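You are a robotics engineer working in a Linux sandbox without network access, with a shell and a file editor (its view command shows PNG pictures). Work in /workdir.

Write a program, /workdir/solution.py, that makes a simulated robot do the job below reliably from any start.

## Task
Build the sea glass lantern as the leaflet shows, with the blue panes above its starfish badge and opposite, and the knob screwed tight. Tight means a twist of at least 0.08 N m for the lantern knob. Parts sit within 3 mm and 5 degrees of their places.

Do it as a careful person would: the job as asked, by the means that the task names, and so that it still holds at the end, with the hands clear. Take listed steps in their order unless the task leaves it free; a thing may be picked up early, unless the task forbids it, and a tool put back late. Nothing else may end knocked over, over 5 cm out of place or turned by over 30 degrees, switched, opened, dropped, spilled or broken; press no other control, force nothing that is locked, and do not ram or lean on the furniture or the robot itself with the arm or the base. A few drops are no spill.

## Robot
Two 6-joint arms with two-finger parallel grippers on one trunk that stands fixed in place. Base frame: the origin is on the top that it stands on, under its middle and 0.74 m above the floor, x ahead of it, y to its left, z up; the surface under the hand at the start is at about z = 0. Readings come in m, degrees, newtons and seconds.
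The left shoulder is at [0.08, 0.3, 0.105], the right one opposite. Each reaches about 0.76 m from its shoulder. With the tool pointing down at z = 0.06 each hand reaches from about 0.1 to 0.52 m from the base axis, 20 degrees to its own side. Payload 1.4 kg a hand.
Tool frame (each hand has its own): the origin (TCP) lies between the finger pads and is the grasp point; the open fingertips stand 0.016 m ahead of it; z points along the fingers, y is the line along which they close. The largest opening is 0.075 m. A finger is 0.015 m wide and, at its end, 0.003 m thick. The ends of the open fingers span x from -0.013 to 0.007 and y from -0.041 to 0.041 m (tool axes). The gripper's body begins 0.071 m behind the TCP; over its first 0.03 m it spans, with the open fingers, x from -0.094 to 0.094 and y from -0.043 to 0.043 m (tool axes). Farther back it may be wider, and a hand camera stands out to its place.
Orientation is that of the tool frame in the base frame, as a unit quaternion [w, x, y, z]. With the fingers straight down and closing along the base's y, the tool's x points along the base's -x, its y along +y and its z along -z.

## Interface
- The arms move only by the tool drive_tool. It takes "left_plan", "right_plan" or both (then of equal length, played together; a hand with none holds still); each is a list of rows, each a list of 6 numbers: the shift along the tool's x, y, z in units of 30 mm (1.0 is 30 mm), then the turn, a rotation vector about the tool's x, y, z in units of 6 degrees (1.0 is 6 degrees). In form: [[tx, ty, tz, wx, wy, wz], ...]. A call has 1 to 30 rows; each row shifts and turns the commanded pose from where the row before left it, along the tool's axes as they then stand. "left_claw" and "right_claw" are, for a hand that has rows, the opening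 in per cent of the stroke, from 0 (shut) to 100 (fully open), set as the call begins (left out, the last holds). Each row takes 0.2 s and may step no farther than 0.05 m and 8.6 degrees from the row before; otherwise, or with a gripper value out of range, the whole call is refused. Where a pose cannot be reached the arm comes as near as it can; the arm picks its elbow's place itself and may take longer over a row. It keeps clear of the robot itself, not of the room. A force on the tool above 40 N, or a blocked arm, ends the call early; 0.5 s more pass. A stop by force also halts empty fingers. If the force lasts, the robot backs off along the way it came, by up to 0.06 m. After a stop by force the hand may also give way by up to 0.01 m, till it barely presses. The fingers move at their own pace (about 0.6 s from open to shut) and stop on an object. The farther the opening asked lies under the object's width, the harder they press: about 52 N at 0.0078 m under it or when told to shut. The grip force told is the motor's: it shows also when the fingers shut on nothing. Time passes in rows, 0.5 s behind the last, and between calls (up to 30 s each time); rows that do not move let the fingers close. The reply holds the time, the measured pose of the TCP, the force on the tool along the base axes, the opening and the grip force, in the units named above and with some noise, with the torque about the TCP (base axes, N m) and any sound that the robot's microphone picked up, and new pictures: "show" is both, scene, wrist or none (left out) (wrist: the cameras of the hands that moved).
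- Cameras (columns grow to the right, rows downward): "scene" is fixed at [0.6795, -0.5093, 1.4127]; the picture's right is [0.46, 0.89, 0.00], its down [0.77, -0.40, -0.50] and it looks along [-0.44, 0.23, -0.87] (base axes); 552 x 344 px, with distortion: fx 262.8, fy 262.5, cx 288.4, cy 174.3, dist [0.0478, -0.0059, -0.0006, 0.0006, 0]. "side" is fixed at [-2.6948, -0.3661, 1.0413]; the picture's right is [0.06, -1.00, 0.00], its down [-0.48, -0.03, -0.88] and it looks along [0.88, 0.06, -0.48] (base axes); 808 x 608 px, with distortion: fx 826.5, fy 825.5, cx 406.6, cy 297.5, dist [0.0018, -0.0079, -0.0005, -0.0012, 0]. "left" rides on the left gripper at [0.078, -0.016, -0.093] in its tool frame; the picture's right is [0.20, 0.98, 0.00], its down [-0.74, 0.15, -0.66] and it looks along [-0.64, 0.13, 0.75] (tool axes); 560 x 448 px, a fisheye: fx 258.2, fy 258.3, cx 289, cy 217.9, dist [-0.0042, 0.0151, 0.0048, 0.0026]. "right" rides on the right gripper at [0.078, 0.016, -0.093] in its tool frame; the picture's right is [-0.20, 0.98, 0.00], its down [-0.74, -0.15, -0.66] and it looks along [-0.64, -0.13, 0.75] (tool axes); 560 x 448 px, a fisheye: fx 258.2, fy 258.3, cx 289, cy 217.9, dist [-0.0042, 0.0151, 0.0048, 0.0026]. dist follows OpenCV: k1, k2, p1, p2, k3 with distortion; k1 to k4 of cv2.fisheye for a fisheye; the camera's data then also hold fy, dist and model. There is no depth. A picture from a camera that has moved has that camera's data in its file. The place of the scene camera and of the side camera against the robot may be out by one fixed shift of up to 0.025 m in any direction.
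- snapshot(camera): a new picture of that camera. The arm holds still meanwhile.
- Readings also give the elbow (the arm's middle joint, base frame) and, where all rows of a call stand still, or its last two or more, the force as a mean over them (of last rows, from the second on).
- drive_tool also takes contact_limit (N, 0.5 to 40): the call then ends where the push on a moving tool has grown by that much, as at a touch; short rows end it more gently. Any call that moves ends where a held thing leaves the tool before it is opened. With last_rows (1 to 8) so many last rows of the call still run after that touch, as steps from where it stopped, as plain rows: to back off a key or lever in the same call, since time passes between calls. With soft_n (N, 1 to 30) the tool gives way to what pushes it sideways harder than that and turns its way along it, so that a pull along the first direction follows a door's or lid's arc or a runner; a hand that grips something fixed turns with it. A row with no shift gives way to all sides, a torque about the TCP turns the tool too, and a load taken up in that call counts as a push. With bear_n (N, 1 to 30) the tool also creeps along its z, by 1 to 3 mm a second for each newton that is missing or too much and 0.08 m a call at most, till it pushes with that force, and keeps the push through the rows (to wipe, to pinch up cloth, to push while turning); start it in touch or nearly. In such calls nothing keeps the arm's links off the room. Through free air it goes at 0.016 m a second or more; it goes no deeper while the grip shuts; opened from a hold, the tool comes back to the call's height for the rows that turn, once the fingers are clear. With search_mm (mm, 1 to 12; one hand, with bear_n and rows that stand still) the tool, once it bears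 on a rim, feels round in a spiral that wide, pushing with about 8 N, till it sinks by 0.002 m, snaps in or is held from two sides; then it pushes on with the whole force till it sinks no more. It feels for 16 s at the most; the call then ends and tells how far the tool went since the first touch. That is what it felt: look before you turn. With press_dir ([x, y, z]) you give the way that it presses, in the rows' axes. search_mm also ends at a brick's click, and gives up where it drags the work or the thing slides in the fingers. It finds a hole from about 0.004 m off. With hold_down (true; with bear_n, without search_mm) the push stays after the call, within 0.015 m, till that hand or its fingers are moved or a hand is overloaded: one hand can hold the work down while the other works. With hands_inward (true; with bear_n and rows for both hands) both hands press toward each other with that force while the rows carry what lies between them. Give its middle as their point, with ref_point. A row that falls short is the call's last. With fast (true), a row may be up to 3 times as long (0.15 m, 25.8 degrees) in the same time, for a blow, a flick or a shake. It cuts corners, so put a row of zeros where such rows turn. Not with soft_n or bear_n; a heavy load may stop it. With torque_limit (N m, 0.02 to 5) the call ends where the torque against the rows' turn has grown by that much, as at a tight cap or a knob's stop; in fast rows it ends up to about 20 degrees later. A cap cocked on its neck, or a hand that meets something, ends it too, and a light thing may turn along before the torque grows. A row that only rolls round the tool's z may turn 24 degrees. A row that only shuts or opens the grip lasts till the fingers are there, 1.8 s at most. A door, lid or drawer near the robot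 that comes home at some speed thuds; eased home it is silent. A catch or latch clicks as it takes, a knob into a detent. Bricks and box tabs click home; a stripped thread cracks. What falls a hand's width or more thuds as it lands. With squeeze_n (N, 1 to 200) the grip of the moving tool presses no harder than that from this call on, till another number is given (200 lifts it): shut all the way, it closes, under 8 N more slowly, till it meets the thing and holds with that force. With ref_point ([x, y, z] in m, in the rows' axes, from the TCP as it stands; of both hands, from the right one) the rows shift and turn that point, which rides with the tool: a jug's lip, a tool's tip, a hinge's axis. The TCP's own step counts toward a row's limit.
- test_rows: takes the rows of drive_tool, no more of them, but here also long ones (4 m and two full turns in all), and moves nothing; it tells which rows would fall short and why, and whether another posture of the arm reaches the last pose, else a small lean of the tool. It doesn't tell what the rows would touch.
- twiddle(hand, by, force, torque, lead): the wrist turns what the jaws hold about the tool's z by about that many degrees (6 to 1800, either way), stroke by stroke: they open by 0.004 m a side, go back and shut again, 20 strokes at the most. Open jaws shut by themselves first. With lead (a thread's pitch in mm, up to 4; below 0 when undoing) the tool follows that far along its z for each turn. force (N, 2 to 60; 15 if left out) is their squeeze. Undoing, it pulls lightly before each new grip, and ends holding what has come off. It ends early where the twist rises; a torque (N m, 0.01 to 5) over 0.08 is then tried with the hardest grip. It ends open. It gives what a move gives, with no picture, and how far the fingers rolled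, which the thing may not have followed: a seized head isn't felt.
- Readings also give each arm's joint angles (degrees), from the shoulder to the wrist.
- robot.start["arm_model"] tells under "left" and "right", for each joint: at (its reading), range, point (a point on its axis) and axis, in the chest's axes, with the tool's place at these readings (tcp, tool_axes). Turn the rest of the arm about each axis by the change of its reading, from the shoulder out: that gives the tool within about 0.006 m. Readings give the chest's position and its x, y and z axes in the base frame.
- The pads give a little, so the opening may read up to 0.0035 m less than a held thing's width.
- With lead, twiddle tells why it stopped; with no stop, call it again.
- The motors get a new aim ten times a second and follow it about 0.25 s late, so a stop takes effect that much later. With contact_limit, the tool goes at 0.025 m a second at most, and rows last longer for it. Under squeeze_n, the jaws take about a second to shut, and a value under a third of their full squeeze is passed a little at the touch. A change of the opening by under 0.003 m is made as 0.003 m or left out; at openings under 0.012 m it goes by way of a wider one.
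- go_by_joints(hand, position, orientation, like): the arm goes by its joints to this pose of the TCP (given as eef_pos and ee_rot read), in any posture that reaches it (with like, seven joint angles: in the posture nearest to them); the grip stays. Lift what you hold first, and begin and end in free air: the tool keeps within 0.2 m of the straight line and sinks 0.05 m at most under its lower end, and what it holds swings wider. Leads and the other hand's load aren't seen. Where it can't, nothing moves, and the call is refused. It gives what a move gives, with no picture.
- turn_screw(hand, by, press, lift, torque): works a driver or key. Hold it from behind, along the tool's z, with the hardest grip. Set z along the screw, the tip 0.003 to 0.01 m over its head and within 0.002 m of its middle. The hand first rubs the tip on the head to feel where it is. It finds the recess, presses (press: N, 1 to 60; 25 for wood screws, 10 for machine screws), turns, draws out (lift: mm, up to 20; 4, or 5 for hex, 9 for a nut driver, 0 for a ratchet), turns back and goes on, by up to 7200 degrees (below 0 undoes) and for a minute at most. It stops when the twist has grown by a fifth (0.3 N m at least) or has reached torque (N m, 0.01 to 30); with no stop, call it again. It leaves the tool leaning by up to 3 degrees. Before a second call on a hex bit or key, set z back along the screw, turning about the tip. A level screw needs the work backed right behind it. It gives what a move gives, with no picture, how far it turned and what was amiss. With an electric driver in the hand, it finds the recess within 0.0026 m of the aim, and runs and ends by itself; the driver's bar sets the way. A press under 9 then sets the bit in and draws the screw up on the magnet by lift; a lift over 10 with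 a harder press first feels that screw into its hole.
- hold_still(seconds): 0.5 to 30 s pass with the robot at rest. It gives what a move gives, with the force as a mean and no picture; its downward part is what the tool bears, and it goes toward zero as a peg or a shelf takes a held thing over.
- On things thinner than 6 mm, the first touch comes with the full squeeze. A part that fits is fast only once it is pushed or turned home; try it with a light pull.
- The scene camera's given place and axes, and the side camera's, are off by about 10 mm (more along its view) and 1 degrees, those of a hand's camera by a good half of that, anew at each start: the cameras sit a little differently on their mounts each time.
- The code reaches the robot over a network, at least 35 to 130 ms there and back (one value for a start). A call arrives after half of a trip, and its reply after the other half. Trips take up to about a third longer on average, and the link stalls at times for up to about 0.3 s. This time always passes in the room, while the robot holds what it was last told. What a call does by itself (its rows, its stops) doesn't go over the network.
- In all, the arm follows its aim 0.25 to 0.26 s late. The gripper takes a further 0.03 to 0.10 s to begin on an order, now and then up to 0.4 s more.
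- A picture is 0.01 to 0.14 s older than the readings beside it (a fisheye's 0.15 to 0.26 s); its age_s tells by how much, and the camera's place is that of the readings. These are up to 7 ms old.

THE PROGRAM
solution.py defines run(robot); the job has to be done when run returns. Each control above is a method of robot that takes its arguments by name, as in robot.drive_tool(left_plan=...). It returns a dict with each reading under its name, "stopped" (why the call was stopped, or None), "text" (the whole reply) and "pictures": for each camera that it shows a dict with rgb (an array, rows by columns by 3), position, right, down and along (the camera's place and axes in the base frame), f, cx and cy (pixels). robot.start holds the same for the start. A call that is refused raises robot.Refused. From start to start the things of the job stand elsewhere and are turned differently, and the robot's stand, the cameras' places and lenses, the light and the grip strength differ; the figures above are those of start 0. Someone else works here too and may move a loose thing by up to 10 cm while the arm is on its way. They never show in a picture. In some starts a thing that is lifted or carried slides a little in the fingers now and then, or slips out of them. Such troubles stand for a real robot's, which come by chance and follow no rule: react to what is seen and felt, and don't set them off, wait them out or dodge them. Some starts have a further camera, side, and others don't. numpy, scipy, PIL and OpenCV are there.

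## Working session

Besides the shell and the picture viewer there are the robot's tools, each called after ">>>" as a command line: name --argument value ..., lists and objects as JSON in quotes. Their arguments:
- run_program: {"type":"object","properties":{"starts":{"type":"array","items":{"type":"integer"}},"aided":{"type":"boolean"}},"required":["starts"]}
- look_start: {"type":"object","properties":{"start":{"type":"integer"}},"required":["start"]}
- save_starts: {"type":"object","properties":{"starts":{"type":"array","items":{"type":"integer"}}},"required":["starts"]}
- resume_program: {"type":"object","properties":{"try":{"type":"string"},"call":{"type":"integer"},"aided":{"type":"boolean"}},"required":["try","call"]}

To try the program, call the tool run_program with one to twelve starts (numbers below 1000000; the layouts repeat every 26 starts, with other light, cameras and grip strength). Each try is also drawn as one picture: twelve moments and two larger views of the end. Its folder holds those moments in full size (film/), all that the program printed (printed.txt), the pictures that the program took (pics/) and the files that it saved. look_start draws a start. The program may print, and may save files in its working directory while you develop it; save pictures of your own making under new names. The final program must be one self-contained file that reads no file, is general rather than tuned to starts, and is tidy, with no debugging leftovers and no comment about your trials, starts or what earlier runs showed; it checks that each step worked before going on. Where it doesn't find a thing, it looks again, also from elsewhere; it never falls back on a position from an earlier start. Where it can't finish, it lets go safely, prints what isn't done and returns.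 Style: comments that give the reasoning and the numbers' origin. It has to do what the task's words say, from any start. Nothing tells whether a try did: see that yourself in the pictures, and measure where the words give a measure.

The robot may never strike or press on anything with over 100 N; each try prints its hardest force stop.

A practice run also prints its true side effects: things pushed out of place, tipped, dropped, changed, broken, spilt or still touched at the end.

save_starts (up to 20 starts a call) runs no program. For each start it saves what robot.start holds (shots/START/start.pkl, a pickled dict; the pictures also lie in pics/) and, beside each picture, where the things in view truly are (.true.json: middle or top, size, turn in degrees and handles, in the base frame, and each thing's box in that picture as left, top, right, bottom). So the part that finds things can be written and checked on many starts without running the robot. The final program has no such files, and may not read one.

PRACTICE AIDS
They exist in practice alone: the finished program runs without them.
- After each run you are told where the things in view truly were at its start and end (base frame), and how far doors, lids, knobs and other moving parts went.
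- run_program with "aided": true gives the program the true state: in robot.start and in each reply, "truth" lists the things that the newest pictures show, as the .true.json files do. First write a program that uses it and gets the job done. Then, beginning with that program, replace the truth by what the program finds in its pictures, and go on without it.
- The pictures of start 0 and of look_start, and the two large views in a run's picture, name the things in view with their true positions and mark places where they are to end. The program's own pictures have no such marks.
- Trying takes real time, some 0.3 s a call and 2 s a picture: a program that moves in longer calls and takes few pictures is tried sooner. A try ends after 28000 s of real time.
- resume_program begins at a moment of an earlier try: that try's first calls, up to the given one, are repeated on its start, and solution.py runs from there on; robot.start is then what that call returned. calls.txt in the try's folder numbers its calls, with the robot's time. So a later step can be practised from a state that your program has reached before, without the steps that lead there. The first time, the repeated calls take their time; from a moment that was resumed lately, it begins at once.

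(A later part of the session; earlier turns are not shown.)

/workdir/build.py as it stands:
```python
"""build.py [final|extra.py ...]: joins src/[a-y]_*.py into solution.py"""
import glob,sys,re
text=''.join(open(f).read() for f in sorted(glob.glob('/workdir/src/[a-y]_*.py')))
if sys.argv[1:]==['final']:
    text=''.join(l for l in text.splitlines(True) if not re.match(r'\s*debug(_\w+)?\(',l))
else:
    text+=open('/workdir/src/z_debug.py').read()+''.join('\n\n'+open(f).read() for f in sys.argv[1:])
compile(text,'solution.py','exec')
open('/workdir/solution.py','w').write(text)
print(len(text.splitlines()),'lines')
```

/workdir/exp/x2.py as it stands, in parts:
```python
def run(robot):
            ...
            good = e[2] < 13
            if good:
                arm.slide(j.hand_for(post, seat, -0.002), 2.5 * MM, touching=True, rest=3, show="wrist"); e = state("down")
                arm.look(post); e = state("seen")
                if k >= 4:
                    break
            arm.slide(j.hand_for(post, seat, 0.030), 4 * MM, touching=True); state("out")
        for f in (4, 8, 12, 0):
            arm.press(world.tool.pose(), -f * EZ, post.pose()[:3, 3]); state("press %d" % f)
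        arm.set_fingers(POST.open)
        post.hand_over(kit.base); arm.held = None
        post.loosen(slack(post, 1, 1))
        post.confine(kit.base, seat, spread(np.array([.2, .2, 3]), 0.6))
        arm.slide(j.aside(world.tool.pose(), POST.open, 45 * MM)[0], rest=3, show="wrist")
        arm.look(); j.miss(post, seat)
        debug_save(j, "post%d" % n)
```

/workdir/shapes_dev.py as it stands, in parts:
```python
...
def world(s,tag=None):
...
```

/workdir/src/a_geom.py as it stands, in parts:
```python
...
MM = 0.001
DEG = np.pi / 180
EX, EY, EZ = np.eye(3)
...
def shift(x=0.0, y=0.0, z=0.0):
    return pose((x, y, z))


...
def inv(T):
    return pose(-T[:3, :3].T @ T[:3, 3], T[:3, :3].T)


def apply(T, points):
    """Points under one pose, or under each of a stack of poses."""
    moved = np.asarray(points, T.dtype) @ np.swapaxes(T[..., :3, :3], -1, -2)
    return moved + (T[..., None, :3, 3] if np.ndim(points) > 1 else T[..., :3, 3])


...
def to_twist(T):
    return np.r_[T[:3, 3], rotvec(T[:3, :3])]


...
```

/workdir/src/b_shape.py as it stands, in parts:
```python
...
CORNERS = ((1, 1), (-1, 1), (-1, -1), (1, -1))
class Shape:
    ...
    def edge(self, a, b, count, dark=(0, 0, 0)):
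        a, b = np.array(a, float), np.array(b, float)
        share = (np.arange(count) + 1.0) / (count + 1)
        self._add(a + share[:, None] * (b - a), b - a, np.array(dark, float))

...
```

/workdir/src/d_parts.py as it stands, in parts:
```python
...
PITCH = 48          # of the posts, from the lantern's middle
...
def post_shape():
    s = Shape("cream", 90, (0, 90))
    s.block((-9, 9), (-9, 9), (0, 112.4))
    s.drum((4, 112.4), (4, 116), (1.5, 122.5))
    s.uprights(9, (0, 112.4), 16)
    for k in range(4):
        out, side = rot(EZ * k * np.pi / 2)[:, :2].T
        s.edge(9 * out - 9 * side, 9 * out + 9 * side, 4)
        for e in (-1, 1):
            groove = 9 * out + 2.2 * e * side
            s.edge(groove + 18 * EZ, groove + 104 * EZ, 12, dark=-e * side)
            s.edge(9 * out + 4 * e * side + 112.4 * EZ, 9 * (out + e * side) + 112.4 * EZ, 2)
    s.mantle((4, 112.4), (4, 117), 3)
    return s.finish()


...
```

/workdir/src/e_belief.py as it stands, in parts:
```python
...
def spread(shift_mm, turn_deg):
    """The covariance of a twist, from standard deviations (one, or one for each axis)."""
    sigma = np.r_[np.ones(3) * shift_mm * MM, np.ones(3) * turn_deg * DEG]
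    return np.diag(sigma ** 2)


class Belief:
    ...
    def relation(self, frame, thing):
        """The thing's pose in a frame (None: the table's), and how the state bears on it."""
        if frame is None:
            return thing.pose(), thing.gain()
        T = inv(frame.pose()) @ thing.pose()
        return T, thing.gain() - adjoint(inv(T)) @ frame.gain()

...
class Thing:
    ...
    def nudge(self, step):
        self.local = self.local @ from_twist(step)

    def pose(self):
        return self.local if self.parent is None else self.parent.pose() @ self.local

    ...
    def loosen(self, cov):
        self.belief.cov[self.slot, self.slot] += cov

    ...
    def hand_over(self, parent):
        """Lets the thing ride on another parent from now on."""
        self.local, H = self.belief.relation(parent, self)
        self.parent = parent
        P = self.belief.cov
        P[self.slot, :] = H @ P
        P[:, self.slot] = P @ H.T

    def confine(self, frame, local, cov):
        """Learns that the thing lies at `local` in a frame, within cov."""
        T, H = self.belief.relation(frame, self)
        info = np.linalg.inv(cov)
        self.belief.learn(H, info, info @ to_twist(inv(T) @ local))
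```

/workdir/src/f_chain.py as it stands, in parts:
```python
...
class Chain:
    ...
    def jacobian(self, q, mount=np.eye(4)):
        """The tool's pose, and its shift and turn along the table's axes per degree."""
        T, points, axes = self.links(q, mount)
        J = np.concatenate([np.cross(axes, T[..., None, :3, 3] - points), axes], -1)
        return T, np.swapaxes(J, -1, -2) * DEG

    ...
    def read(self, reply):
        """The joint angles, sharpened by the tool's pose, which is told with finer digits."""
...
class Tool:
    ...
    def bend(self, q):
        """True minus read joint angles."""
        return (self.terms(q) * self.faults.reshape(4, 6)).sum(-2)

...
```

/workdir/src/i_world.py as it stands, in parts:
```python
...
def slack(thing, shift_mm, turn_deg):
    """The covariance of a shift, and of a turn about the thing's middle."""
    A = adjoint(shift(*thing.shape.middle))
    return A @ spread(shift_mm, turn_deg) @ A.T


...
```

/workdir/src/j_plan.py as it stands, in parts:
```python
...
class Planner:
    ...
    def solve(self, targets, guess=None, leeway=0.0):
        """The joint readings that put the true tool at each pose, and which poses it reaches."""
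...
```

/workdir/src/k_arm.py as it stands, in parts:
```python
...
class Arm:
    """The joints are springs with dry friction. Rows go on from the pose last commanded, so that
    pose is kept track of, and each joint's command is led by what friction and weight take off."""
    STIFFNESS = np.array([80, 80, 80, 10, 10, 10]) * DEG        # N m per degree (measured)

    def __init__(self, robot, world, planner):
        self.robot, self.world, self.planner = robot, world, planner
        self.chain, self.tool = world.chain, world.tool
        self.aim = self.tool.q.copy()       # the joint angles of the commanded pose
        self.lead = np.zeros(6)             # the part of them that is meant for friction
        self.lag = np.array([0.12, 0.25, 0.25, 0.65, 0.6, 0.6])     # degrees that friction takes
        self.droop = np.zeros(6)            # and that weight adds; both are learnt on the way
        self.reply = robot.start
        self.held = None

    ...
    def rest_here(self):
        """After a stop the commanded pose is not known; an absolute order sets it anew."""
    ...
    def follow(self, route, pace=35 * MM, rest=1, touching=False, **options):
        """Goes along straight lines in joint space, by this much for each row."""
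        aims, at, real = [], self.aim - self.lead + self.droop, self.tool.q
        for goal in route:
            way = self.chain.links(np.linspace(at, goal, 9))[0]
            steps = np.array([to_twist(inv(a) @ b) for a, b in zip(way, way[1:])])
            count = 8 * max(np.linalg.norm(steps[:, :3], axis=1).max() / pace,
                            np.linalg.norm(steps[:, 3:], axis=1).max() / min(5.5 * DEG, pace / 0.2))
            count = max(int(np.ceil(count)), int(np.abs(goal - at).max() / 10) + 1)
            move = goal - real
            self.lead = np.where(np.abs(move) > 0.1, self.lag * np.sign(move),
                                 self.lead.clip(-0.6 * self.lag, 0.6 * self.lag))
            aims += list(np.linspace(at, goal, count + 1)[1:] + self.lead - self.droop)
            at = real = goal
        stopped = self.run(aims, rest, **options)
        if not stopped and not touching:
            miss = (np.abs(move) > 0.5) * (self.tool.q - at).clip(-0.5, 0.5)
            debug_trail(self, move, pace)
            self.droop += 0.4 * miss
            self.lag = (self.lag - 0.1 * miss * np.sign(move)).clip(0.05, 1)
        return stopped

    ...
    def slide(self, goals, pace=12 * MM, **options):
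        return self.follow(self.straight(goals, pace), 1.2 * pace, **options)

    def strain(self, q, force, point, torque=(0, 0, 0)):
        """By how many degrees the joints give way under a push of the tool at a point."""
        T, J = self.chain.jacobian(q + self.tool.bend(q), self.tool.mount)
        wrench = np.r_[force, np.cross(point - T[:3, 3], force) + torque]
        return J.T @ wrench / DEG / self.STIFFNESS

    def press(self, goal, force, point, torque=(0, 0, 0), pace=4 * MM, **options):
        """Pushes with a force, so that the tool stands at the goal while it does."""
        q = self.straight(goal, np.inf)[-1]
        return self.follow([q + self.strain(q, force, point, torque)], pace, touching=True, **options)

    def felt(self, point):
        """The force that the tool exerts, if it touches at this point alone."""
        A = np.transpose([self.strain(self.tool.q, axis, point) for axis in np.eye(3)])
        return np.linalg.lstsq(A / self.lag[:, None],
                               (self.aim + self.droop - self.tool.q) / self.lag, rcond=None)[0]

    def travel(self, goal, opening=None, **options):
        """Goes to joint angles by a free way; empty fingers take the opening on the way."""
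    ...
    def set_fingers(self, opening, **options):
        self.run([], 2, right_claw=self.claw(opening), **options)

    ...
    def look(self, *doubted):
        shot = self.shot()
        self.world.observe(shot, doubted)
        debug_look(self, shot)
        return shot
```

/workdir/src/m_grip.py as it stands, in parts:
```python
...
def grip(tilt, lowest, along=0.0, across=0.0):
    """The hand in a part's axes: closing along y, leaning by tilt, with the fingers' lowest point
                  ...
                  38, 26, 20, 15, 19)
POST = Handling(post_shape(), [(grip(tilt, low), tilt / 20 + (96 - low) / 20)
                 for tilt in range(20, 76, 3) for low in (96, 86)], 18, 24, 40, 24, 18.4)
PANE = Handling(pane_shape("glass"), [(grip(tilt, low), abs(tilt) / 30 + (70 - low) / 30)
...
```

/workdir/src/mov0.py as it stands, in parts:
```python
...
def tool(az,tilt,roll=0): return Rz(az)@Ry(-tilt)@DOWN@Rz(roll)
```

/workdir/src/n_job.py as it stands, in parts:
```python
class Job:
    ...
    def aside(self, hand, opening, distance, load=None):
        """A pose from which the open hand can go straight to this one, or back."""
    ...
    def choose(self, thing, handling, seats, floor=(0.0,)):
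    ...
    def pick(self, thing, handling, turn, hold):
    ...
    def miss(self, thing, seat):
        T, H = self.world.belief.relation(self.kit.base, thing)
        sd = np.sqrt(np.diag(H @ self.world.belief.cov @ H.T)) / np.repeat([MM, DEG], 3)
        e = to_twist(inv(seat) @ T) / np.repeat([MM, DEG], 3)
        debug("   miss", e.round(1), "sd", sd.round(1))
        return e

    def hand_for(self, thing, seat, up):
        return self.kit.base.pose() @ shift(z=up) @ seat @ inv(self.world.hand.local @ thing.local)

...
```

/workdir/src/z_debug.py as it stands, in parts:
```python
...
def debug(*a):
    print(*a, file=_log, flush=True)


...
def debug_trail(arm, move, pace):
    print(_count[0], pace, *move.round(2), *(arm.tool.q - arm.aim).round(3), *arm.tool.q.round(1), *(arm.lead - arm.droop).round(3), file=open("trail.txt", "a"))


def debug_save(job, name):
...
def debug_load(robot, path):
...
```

```bash
cd /workdir && python - <<'E'
p='src/k_arm.py';s=open(p).read()
s=s.replace("np.array([80, 80, 80, 10, 10, 10]) * DEG ","np.array([300, 380, 380, 16, 20, 11]) * DEG ")
s=s.replace("[0.12, 0.25, 0.25, 0.65, 0.6, 0.6]","[0.06, 0.12, 0.1, 0.6, 0.6, 0.6]")
s=s.replace('''            miss = (np.abs(move) > 0.5) * (self.tool.q - at).clip(-0.5, 0.5)
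            debug_trail(self, move, pace)
            self.droop += 0.4 * miss
            self.lag = (self.lag - 0.1 * miss * np.sign(move)).clip(0.05, 1)
''','''            miss = (np.abs(move) > 0.5) * (self.tool.q - at).clip(-0.3, 0.3)
            debug_trail(self, move, pace)
            self.droop += 0.25 * miss
            self.lag[3:] = (self.lag - 0.08 * miss * np.sign(move))[3:].clip(0.2, 1)
''')
s=s.replace('''    def strain(self''','''    def nudge(self, point, step, force=0.0, **options):
        """Shifts a point that rides on the tool with the three large joints alone, which follow
        to 0.5 mm, while friction holds the wrist. Then pushes down with a force, if one is given."""
        q = self.tool.q
        T, J = self.chain.jacobian(q + self.tool.bend(q), self.tool.mount)
        move = np.linalg.solve(J[:3, :3] + np.cross(J[3:, :3].T, point - T[:3, 3]).T, step)
        lead = np.r_[np.where(np.abs(move) > 0.05, self.lag[:3] * np.sign(move), self.lead[:3]), 0, 0, 0]
        goal = np.r_[self.aim[:3] + move + (lead - self.lead)[:3], (q - self.droop)[3:]]
        aims = list(np.linspace(self.aim, goal, int(np.linalg.norm(step) / (2 * MM)) + 2)[1:])
        if force:
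            aims += list(np.linspace(goal, goal + self.strain(q, -force * EZ, point), 5))
        self.lead = lead
        return self.run(aims, **options)

    def strain(self''')
open(p,'w').write(s)
p='src/m_grip.py';s=open(p).read()
s=s.replace('''[(grip(tilt, low), tilt / 20 + (96 - low) / 20)
                 for tilt in range(20, 76, 3) for low in (96, 86)], 18, 24, 40, 24, 18.4)''','''[(grip(tilt, low), tilt / 25 + low / 15)
                 for tilt in range(30, 72, 2) for low in (96, 86, 76, 66, 56)], 18, 24, 200, 24, 18.4)''')
open(p,'w').write(s)
p='src/d_parts.py';s=open(p).read()
s=s.replace('''        for e in (-1, 1):
            groove''','''        s.edge(9 * out - 2.2 * side + 18.4 * EZ, 9 * out + 2.2 * side + 18.4 * EZ, 2, dark=EZ)
        for e in (-1, 1):
            groove''')
open(p,'w').write(s)
E
cat > exp/x5.py <<'E'
def run(robot):
    j = debug_load(robot, "/workdir/runs/010_start%d/ck_candle.pkl" % START); arm, world, kit = j.arm, j.world, j.kit
    arm.lag = np.array([0.06, 0.12, 0.1, 0.6, 0.6, 0.6])
    for p in kit.posts: p.shape = post_shape()
    arm.rest_here()
    foot = world.chain.points[0]
    far = lambda T: -np.linalg.norm(T[:2, 3] - foot[:2])
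    sockets = sorted((shift(x * PITCH * MM, y * PITCH * MM, 13.6 * MM) for x, y in CORNERS), key=lambda seat: far(kit.base.pose() @ seat))
    rs = np.random.default_rng(START)
    for n, (post, socket) in enumerate(zip(sorted(kit.posts, key=lambda post: far(post.pose())), sockets)):
        turn, hold, seat, let_go, used = j.choose(post, POST, [socket])
        j.pick(post, POST, turn, hold)
        arm.travel(j.planner.solve(j.hand_for(post, seat, 0.045)[None])[0][0], rest=3, show="wrist")
        arm.look(post); j.miss(post, seat)
        def state(tag):
            T = world.belief.relation(kit.base, post)[0]
            e = to_twist(inv(seat) @ T) / np.repeat([MM, DEG], 3)
            debug("ST", tag, e.round(1), "F", ((kit.base.pose() @ seat)[:3, :3].T @ arm.felt(post.pose()[:3, 3])).round(1))
            return e
        def to(err, up):
            return apply(kit.base.pose() @ seat, (*err, (18.4 + up) * MM)) - post.pose()[:3, 3]
        errs = [np.zeros(2)] * 2 + [MM * np.array(e) for e in ((1.2, 0), (-1.2, 0), (0, 1.2), (0, -1.2))] + [np.zeros(2)] * 4
        for k, err in enumerate(errs):
            debug("TRIAL", n, "err", err / MM)
            arm.slide(j.hand_for(post, seat @ shift(*err), 0.0184 + 0.005), 4 * MM, rest=3, show="wrist")
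            arm.look(post); state("hover")
            for i in range(5):
                arm.nudge(post.pose()[:3, 3], to(err, 1.5), rest=1); e = state("fine")
                if np.abs(e[:2] - err / MM).max() < 0.4 and e[2] < 18.4 + 2.3:
                    break
            arm.nudge(post.pose()[:3, 3], to(err, -2), rest=1); state("land")
            arm.nudge(post.pose()[:3, 3], np.zeros(3), 2.0, rest=1); e = state("push")
            good = e[2] < 18.4 - 3
            if good:
                arm.slide(j.hand_for(post, seat @ shift(*e[:2] * MM), -0.002), 2.5 * MM, touching=True, rest=3, show="wrist"); e = state("down")
                arm.look(post); e = state("seen")
                if k >= 6:
                    break
            arm.slide(j.hand_for(post, seat, 0.028), 4 * MM, touching=True)
        for f in (3, 6, 0):
            arm.press(world.tool.pose(), -f * EZ, post.pose()[:3, 3], rest=3); state("press %d" % f)
        arm.set_fingers(POST.open)
        post.hand_over(kit.base); arm.held = None
        post.loosen(slack(post, 1, 1))
        post.confine(kit.base, seat, spread(np.array([.2, .2, 1]), 0.6))
        arm.slide(j.aside(world.tool.pose(), POST.open - 8 * MM, 45 * MM)[0], rest=3, show="wrist")
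        arm.look(); j.miss(post, seat)
        debug_save(j, "post%d" % n)
START = 1
E
python build.py exp/x5.py
```

```text
1983 lines
```

>>> resume_program --try "010_start1" --call 29

```text
start 1: the program ran to its end; ended at 600 s after 322 calls; force stops 0; side effects: none; picture: runs/013_start1/film.png
truly, at the start (base frame, m): lantern post middle [0.587, -0.454, 0.069], turned -45.0 degrees; lantern post middle [0.626, -0.414, 0.069], turned -45.0 degrees; lantern post middle [0.666, -0.375, 0.069], turned -45.0 degrees; lantern post middle [0.706, -0.335, 0.069], turned -45.0 degrees; blue mosaic pane middle [0.255, 0.122, 0.055], turned -44.0 degrees; green mosaic pane middle [0.138, 0.001, 0.055], turned -44.0 degrees; green mosaic pane middle [0.216, 0.081, 0.055], turned -44.0 degrees; blue mosaic pane middle [0.177, 0.041, 0.055], turned -44.0 degrees; brass candle holder middle [0.213, -0.059, 0.019], turned -44.0 degrees; battery candle middle [0.265, -0.11, 0.037], turned -44.0 degrees; lantern top frame middle [0.322, 0.002, 0.013], turned -44.0 degrees; lantern roof middle [0.576, -0.265, 0.039], turned -45.0 degrees; lantern knob middle [0.5, -0.325, 0.024], turned -1.0 degrees; lantern base middle [0.398, -0.175, 0.019], turned -45.0 degrees; lantern post board middle [0.578, -0.327, 0.012], turned -45.0 degrees; lantern pane board middle [0.249, 0.01, 0.011], turned -44.0 degrees
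truly, at the end (base frame, m): lantern post middle [0.331, -0.175, 0.075], turned 45.0 degrees; lantern post middle [0.479, -0.234, 0.015], turned -56.0 degrees; lantern post middle [0.398, -0.107, 0.075], turned 45.0 degrees; lantern post middle [0.526, -0.141, 0.009], turned 160.0 degrees; blue mosaic pane middle [0.255, 0.122, 0.055], turned -44.0 degrees; green mosaic pane middle [0.138, 0.001, 0.055], turned -44.0 degrees; green mosaic pane middle [0.216, 0.081, 0.055], turned -44.0 degrees; blue mosaic pane middle [0.177, 0.041, 0.055], turned -44.0 degrees; brass candle holder middle [0.397, -0.175, 0.043], turned 13.0 degrees; battery candle middle [0.397, -0.175, 0.065], turned -127.0 degrees; lantern top frame middle [0.322, 0.002, 0.013], turned -44.0 degrees; lantern roof middle [0.577, -0.265, 0.039], turned -45.0 degrees; lantern knob middle [0.501, -0.325, 0.024], turned -1.0 degrees; lantern base middle [0.398, -0.175, 0.019], turned -45.0 degrees; lantern pane board middle [0.249, 0.01, 0.011], turned -44.0 degrees; lantern post board middle [0.579, -0.326, 0.012], turned -45.0 degrees
```

```bash
cd /workdir; ls; wc -l src/*.py; cat exp/x5.py
```

```text
ba.py
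build.py
cal1.pkl
cal1b.pkl
cal1c.pkl
cal3.pkl
cal3b.pkl
col.pkl
dev.py
dev0.py
dev1.py
dev2.py
exp
feas.py
mont.py
pics
runs
shapes_dev.py
shots
solution.py
src
start0
t.py
t2.py
t3.py
t4.py
t5.py
t6.py
t7.py
t8.py
tab.py
v
    91 src/a_geom.py
   161 src/b_shape.py
    37 src/base0.py
    89 src/c_view.py
   181 src/d_parts.py
    23 src/e1.py
    42 src/e2.py
    27 src/e3.py
    13 src/e4.py
    90 src/e_belief.py
   130 src/f_chain.py
   108 src/g_fit.py
   172 src/h_search.py
   207 src/i_world.py
   139 src/j_plan.py
   173 src/k_arm.py
   115 src/l_kit.py
    80 src/m_grip.py
    32 src/mov0.py
   128 src/n_job.py
    68 src/z_debug.py
  2106 total
def run(robot):
    j = debug_load(robot, "/workdir/runs/010_start%d/ck_candle.pkl" % START); arm, world, kit = j.arm, j.world, j.kit
    arm.lag = np.array([0.06, 0.12, 0.1, 0.6, 0.6, 0.6])
    for p in kit.posts: p.shape = post_shape()
    arm.rest_here()
    foot = world.chain.points[0]
    far = lambda T: -np.linalg.norm(T[:2, 3] - foot[:2])
    sockets = sorted((shift(x * PITCH * MM, y * PITCH * MM, 13.6 * MM) for x, y in CORNERS), key=lambda seat: far(kit.base.pose() @ seat))
    rs = np.random.default_rng(START)
    for n, (post, socket) in enumerate(zip(sorted(kit.posts, key=lambda post: far(post.pose())), sockets)):
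        turn, hold, seat, let_go, used = j.choose(post, POST, [socket])
        j.pick(post, POST, turn, hold)
        arm.travel(j.planner.solve(j.hand_for(post, seat, 0.045)[None])[0][0], rest=3, show="wrist")
        arm.look(post); j.miss(post, seat)
        def state(tag):
            T = world.belief.relation(kit.base, post)[0]
            e = to_twist(inv(seat) @ T) / np.repeat([MM, DEG], 3)
            debug("ST", tag, e.round(1), "F", ((kit.base.pose() @ seat)[:3, :3].T @ arm.felt(post.pose()[:3, 3])).round(1))
            return e
        def to(err, up):
            return apply(kit.base.pose() @ seat, (*err, (18.4 + up) * MM)) - post.pose()[:3, 3]
        errs = [np.zeros(2)] * 2 + [MM * np.array(e) for e in ((1.2, 0), (-1.2, 0), (0, 1.2), (0, -1.2))] + [np.zeros(2)] * 4
        for k, err in enumerate(errs):
            debug("TRIAL", n, "err", err / MM)
            arm.slide(j.hand_for(post, seat @ shift(*err), 0.0184 + 0.005), 4 * MM, rest=3, show="wrist")
            arm.look(post); state("hover")
            for i in range(5):
                arm.nudge(post.pose()[:3, 3], to(err, 1.5), rest=1); e = state("fine")
                if np.abs(e[:2] - err / MM).max() < 0.4 and e[2] < 18.4 + 2.3:
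                    break
            arm.nudge(post.pose()[:3, 3], to(err, -2), rest=1); state("land")
            arm.nudge(post.pose()[:3, 3], np.zeros(3), 2.0, rest=1); e = state("push")
            good = e[2] < 18.4 - 3
            if good:
                arm.slide(j.hand_for(post, seat @ shift(*e[:2] * MM), -0.002), 2.5 * MM, touching=True, rest=3, show="wrist"); e = state("down")
                arm.look(post); e = state("seen")
                if k >= 6:
                    break
            arm.slide(j.hand_for(post, seat, 0.028), 4 * MM, touching=True)
        for f in (3, 6, 0):
            arm.press(world.tool.pose(), -f * EZ, post.pose()[:3, 3], rest=3); state("press %d" % f)
        arm.set_fingers(POST.open)
        post.hand_over(kit.base); arm.held = None
        post.loosen(slack(post, 1, 1))
        post.confine(kit.base, seat, spread(np.array([.2, .2, 1]), 0.6))
        arm.slide(j.aside(world.tool.pose(), POST.open - 8 * MM, 45 * MM)[0], rest=3, show="wrist")
        arm.look(); j.miss(post, seat)
        debug_save(j, "post%d" % n)
START = 1
```

```bash
cd /workdir; grep -E "^(ST|TRIAL|choose|CHECK|in hand)" runs/013_start1/log.txt | cut -c1-220 | head -150
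```

```text
choose post cost 8.7 tilt 66 let go 0.0 pickable 10
in hand [ 1.07 -1.3  -6.46 -0.73 -0.28 -0.52] opening 0.0172
TRIAL 0 err [0. 0.]
ST hover [ 1.1 -1.2 25.5 -0.5 -0.4 -0.2] F [ 0.3 -1.4 -1.7]
ST fine [-1.4 -0.5 18.7  0.1  0.4 -0.4] F [ 0.9 -0.8 -2.1]
ST fine [ 1.7 -1.2 21.5 -0.1  0.1 -0.2] F [ 1.2 -0.5 -2.6]
ST fine [-1.   0.7 18.2  0.2  0.4 -0.2] F [-0.1  0.  -0.3]
ST fine [ 0.5  0.4 20.   0.1  0.2 -0.1] F [-1.7 -0.1  1.8]
ST fine [ 0.  -1.1 20.4 -0.   0.2 -0.4] F [-2.  -0.1  1.7]
ST land [ 0.3  0.5 16.3  0.3  0.6 -0.2] F [-0.1 -0.4 -0.8]
ST push [-0.3  0.6 15.4  0.6  0.9 -0.2] F [ 0.5 -0.2 -3.2]
TRIAL 0 err [0. 0.]
ST hover [ 0.6  1.1 25.8  0.1  0.   0.1] F [ 2.1 -1.1 -4. ]
ST fine [-0.6  0.8 18.8  0.8  0.7  0. ] F [-1.2 -1.  -0.8]
ST fine [-0.  -0.6 19.3  0.8  0.7 -0.1] F [-1.1 -0.6 -0.6]
ST fine [-0.2  0.4 19.3  0.8  0.7  0. ] F [-0.7  0.  -0.5]
ST land [-0.5  0.8 17.6  1.   0.9  0. ] F [ 1.2 -0.7 -2.8]
ST push [-0.7 -0.2 15.3  1.   1.2 -0. ] F [-0.6  0.  -1.9]
ST down [ 0.   0.   0.5  0.  -0.2  0. ] F [ 3.7 -0.9 -5.1]
ST seen [ 0.4 -0.4  0.9 -0.1 -0.3 -0. ] F [ 3.7 -0.9 -5.1]
TRIAL 0 err [1.2 0. ]
ST hover [ 1.7 -0.4 25.   0.  -0.3  0.1] F [ 2.7 -0.7 -4.3]
ST fine [-0.1  1.5 18.3  0.7  0.4  0.1] F [ 1.1 -0.4 -2.4]
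ST fine [ 1.9 -0.5 20.   0.5  0.3  0.1] F [-0.3 -0.2 -0.6]
ST fine [ 1.7 -0.5 20.   0.5  0.2  0.1] F [-1.3  0.2  0.2]
ST fine [ 1.   0.9 19.7  0.6  0.3  0.1] F [-2.  -0.1  0.8]
ST fine [ 0.2 -0.6 19.4  0.5  0.3 -0.1] F [-0.7 -0.2  0.1]
ST land [ 1.3 -0.1 17.4  0.8  0.6  0.1] F [ 2.  -0.1 -2.9]
ST push [ 0.7  0.4 16.4  0.9  0.8  0.1] F [ 1.5 -0.  -4.2]
TRIAL 0 err [-1.2  0. ]
ST hover [-1.   0.9 23.8  0.1 -0.1  0.3] F [ 2.2 -0.4 -2.3]
ST fine [-0.7  0.9 20.   0.4  0.2  0.3] F [-0.2 -0.4 -0.9]
ST fine [-0.3 -0.3 20.1  0.3  0.2  0.2] F [-1.2 -0.4 -0.3]
ST fine [-1.  -1.3 20.3  0.3  0.2  0.1] F [-1.   0.2 -0.7]
ST fine [-1.3  1.2 19.4  0.4  0.3  0.3] F [-0.8  0.1 -0.5]
ST fine [-1.9 -0.2 19.2  0.4  0.3  0.1] F [-0.6 -0.1 -0.2]
ST land [-0.4 -0.1 17.8  0.6  0.5  0.3] F [ 1.2 -0.1 -2.8]
ST push [-0.6  0.2 16.9  0.6  0.5  0.3] F [ 0.2  0.  -3.1]
TRIAL 0 err [0.  1.2]
ST hover [ 1.8  0.1 26.5 -0.1 -0.6 -0.1] F [ 1.9 -0.1 -2.2]
ST fine [-0.7  1.5 19.4  0.5  0.1 -0.1] F [ 1.6 -0.4 -2.7]
ST fine [ 1.3  0.4 20.7  0.4 -0.  -0.1] F [ 0.7 -0.3 -1.6]
ST fine [ 0.   0.8 19.9  0.4  0.1 -0.1] F [-0.2  0.1 -0.9]
ST land [ 1.5  0.8 18.7  0.4 -0.  -0. ] F [ 0.8 -0.6 -2.6]
ST push [ 1.8  0.  17.1  0.5  0.1  0.1] F [ 0.4  0.1 -3. ]
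TRIAL 0 err [ 0.  -1.2]
ST hover [-0.3 -0.7 23.9  0.2 -0.1 -0. ] F [ 1.2 -0.5 -2.4]
ST fine [ 0.3 -1.  20.   0.4  0.3  0.1] F [-0.8 -0.5 -0.6]
ST land [-0.1 -1.7 17.2  0.7  0.6 -0. ] F [ 0.5 -0.5 -2.2]
ST push [ 0.2 -1.6 16.3  0.9  0.7  0.1] F [-0.3 -0.2 -3.2]
TRIAL 0 err [0. 0.]
ST hover [-0.   0.1 25.3  0.1 -0.1  0.1] F [ 1.9 -0.2 -2.7]
ST fine [-0.4  0.6 19.3  0.6  0.5  0.1] F [ 0.6 -0.4 -1.9]
ST fine [ 0.7 -0.4 20.2  0.5  0.4  0.1] F [ 0.3 -0.4 -2.1]
ST fine [ 0.4 -0.6 20.6  0.5  0.4  0. ] F [-0.6 -0.1 -1.8]
ST fine [-0.3 -0.3 19.6  0.6  0.5 -0. ] F [ 0.4  0.1 -2.3]
ST land [ 0.3  0.7 17.1  0.8  0.6  0.2] F [ 2.7 -0.2 -4.1]
ST push [ 0.2  0.3 15.9  0.8  0.8  0.2] F [ 1.9  0.2 -4.6]
TRIAL 0 err [0. 0.]
ST hover [-0.  -0.1 24.5  0.2  0.1 -0. ] F [ 1.7 -0.9 -4. ]
ST fine [-0.7  1.1 19.8  0.6  0.6  0. ] F [ 0.3 -0.5 -2. ]
ST fine [-0.5 -0.4 19.6  0.6  0.6 -0.1] F [-0.2 -0.6 -1.5]
ST fine [-0.2  0.4 19.5  0.6  0.6 -0. ] F [ 1.1 -0.4 -2.1]
ST fine [ 0.4  0.1 20.   0.6  0.6  0. ] F [ 0.6 -0.4 -2. ]
ST fine [ 0.2  0.  20.1  0.6  0.6 -0. ] F [-1.  -0.2 -0.9]
ST land [ 0.7 -0.5 16.5  0.9  0.8  0. ] F [-0.  -0.2 -1.5]
ST push [ 0.4 -0.3 15.5  0.9  1.   0.1] F [-0.4 -0.1 -2.5]
TRIAL 0 err [0. 0.]
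ST hover [ 1.  -1.  24.3 -0.1 -0.2 -0.1] F [ 0.7 -0.3 -1.3]
ST fine [-0.2  1.  19.9  0.3  0.3  0. ] F [ 0.5 -0.5 -2. ]
ST fine [-0.1 -2.  20.2  0.3  0.2 -0.3] F [ 1.5  0.  -2. ]
ST fine [ 0.6 -0.  20.3  0.3  0.2  0. ] F [ 1.7  0.6 -2.5]
ST fine [-0.8  0.6 18.6  0.5  0.4 -0. ] F [-0.   0.5 -0.3]
ST fine [ 1.2 -0.7 21.4  0.2  0.1  0. ] F [-0.7  0.5  0.2]
ST land [ 0.   0.1 16.3  0.6  0.6  0. ] F [ 0.7  0.  -2.7]
ST push [-0.  -0.2 15.7  0.5  0.5  0. ] F [ 0.7  0.2 -3.7]
TRIAL 0 err [0. 0.]
ST hover [ 0.9 -1.4 24.5 -0.2 -0.2 -0.2] F [ 0.1 -0.5 -0.6]
ST fine [ 0.1 -0.3 20.1  0.1  0.2 -0. ] F [ 2.1 -0.  -3.2]
ST land [ 0.3 -0.4 17.2  0.4  0.6  0. ] F [ 2.3 -0.  -3.1]
ST push [ 0.3 -0.1 16.6  0.5  0.7 -0. ] F [ 1.3  0.  -4.1]
ST press 3 [-8.9  5.6 18.7  1.7  2.3 -0.3] F [ 1.1  0.  -2.9]
ST press 6 [-10.5   5.3  17.2   1.7   2.6  -0.4] F [ 1.7 -0.1 -8.8]
ST press 0 [-9.3  5.7 18.4  1.8  2.5 -0.2] F [ 0.3 -0.5 -2.6]
CHECKPOINT post0 call 119
choose post cost 8.8 tilt 54 let go 0.0 pickable 5
in hand [ 2.72 -0.84 -2.12 -0.4  -1.26 -0.14] opening 0.0172
TRIAL 1 err [0. 0.]
ST hover [-0.8 -2.2 24.8 -0.2  0.2  0. ] F [ 6.   0.4 -8.5]
ST fine [-0.2  0.  19.2  0.   0.8  0.4] F [ 3.4  1.2 -4.2]
ST land [ 1.4  0.3 17.1  0.1  0.9  0.5] F [ 2.8  0.7 -3.3]
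ST push [ 1.6  0.3 15.7  0.2  1.   0.5] F [ 1.4  1.  -2.3]
TRIAL 1 err [0. 0.]
ST hover [-0.1  0.9 22.5  0.   0.   0.3] F [ 1.7  0.7 -1. ]
ST fine [-0.6 -0.2 20.3  0.1  0.3  0.2] F [ 1.7  0.1 -1.2]
ST fine [ 0.5 -0.5 19.5  0.1  0.6  0.2] F [ 2.   0.9 -1.6]
ST fine [ 0.8  0.6 20.5  0.1  0.4  0.3] F [ 0.6  0.6 -0.9]
ST fine [-0.1 -0.5 20.1  0.1  0.5  0.1] F [ 0.1  0.2 -0.6]
ST fine [-0.3  0.2 19.7  0.1  0.5  0.2] F [ 1.   0.7 -1.4]
ST land [ 0.8  0.1 17.3  0.3  0.7  0.2] F [ 2.   0.4 -2.2]
ST push [ 0.7 -0.5 16.4  0.3  0.7  0.2] F [ 1.7  0.9 -2.7]
TRIAL 1 err [1.2 0. ]
ST hover [ 1.5 -0.8 23.9 -0.1 -0.3 -0.1] F [ 2.6  0.3 -2.4]
ST fine [ 1.6  0.6 20.4  0.1  0.2  0.2] F [ 1.4  0.1 -0.8]
ST fine [ 1.3 -0.5 20.   0.2  0.3 -0. ] F [ 1.1 -0.  -0.6]
ST fine [ 1.2  0.5 19.5  0.2  0.3  0.1] F [ 1.   0.2 -0.3]
ST fine [ 0.9 -0.9 19.6  0.2  0.3 -0.1] F [0.9 0.4 0. ]
ST fine [ 2.3  0.6 21.1  0.1  0.1  0.2] F [-0.1  0.4  1.1]
ST land [ 1.  -1.1 17.6  0.3  0.6 -0.1] F [ 3.2  0.2 -4.1]
ST push [ 1.3 -1.1 15.6  0.5  0.9 -0. ] F [ 0.8  0.7 -2.4]
TRIAL 1 err [-1.2  0. ]
ST hover [-1.7  0.6 22.9  0.3  0.1  0. ] F [ 2.3  0.5 -2.2]
ST fine [-2.   0.1 19.1  0.6  0.6 -0.1] F [ 1.5  0.7 -0.6]
ST fine [-1.5  0.5 19.1  0.6  0.6 -0.1] F [0.6 0.6 0.9]
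ST fine [-1.  -0.8 20.3  0.5  0.4 -0.2] F [-0.3  1.1  2.7]
ST fine [-0.6  0.9 20.8  0.5  0.4  0. ] F [ 1.2  0.8 -0.9]
ST fine [-1.5 -0.6 19.6  0.5  0.5 -0.2] F [ 2.2  0.5 -2.6]
ST land [ 0.8 -0.2 17.6  0.7  0.8  0.1] F [ 2.1  1.1 -2.3]
ST push [ 0.8  0.7 16.3  0.8  0.7  0.2] F [ 0.4  1.  -0.9]
TRIAL 1 err [0.  1.2]
ST hover [-0.6 -1.5 24.2  0.  -0.  -0.3] F [ 3.2  0.8 -3.5]
ST fine [-0.8  2.1 19.3  0.4  0.6  0.2] F [ 2.7  1.3 -2. ]
ST fine [ 0.1  1.4 19.   0.4  0.6  0.1] F [0.7 0.8 0.7]
ST land [ 0.5 -0.  17.8  0.2  0.6  0.1] F [ 2.4  1.2 -1.1]
ST push [ 0.8 -1.5 16.2  0.2  0.9  0.1] F [ 1.2  1.8 -0.9]
TRIAL 1 err [ 0.  -1.2]
ST hover [ 0.5 -1.4 23.7 -0.  -0.1  0.1] F [ 1.8  0.7 -1.4]
ST fine [-1.1 -0.6 19.3  0.3  0.4  0.1] F [ 2.6  0.7 -2.7]
ST fine [ 0.7 -1.2 19.3  0.4  0.5  0.1] F [0.8 1.  0.6]
ST fine [ 0.8 -0.8 19.5  0.4  0.4  0.2] F [-1.5  0.9  2.9]
ST fine [ 0.6 -1.6 20.4  0.2  0.3  0.1] F [-1.6  0.8  2.5]
ST fine [ 0.5 -1.6 20.4  0.2  0.3  0.1] F [-1.3  0.9  1.8]
ST land [ 0.8 -0.6 17.4  0.4  0.3  0.3] F [ 0.9  0.7 -0.8]
ST push [ 1.3  0.1 15.8  0.5  0.3  0.4] F [-1.5  0.6  1.8]
TRIAL 1 err [0. 0.]
ST hover [-0.5 -1.9 22.6 -0.  -0.  -0.1] F [ 2.4  1.5 -1.5]
ST fine [ 0.   1.9 19.7  0.1  0.3  0.5] F [0.7 0.3 0.4]
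ST fine [-0.5 -0.6 18.8  0.3  0.4  0.2] F [0.5 0.8 1.6]
ST fine [ 0.8 -0.5 20.6  0.2  0.2  0.3] F [0.5 1.9 2.1]
ST fine [-0.5  1.3 19.2  0.3  0.3  0.5] F [-0.2  1.3  2.6]
ST fine [ 0.  -1.  19.3  0.3  0.2  0.3] F [0.1 1.5 2.9]
ST land [ 1.5  1.  18.5  0.3  0.4  0.6] F [1.1 0.8 0.3]
ST push [ 0.4 -0.1 16.8  0.4  0.7  0.4] F [ 1.3  1.9 -0.7]
TRIAL 1 err [0. 0.]
ST hover [-1.2 -1.8 20.9 -0.   0.1 -0.2] F [1.3 1.3 0.7]
ST fine [ 1.9  0.1 21.3 -0.   0.1  0.3] F [-0.2  0.9  1.8]
ST fine [-0.1 -0.1 20.2 -0.   0.3  0.2] F [-1.2  0.5  2.5]
ST land [ 1.2 -1.1 16.7  0.3  0.6  0.2] F [0.2 1.3 1.4]
ST push [ 1.  -1.  15.7  0.4  0.7  0.2] F [-0.2  1.7  0.9]
TRIAL 1 err [0. 0.]
```

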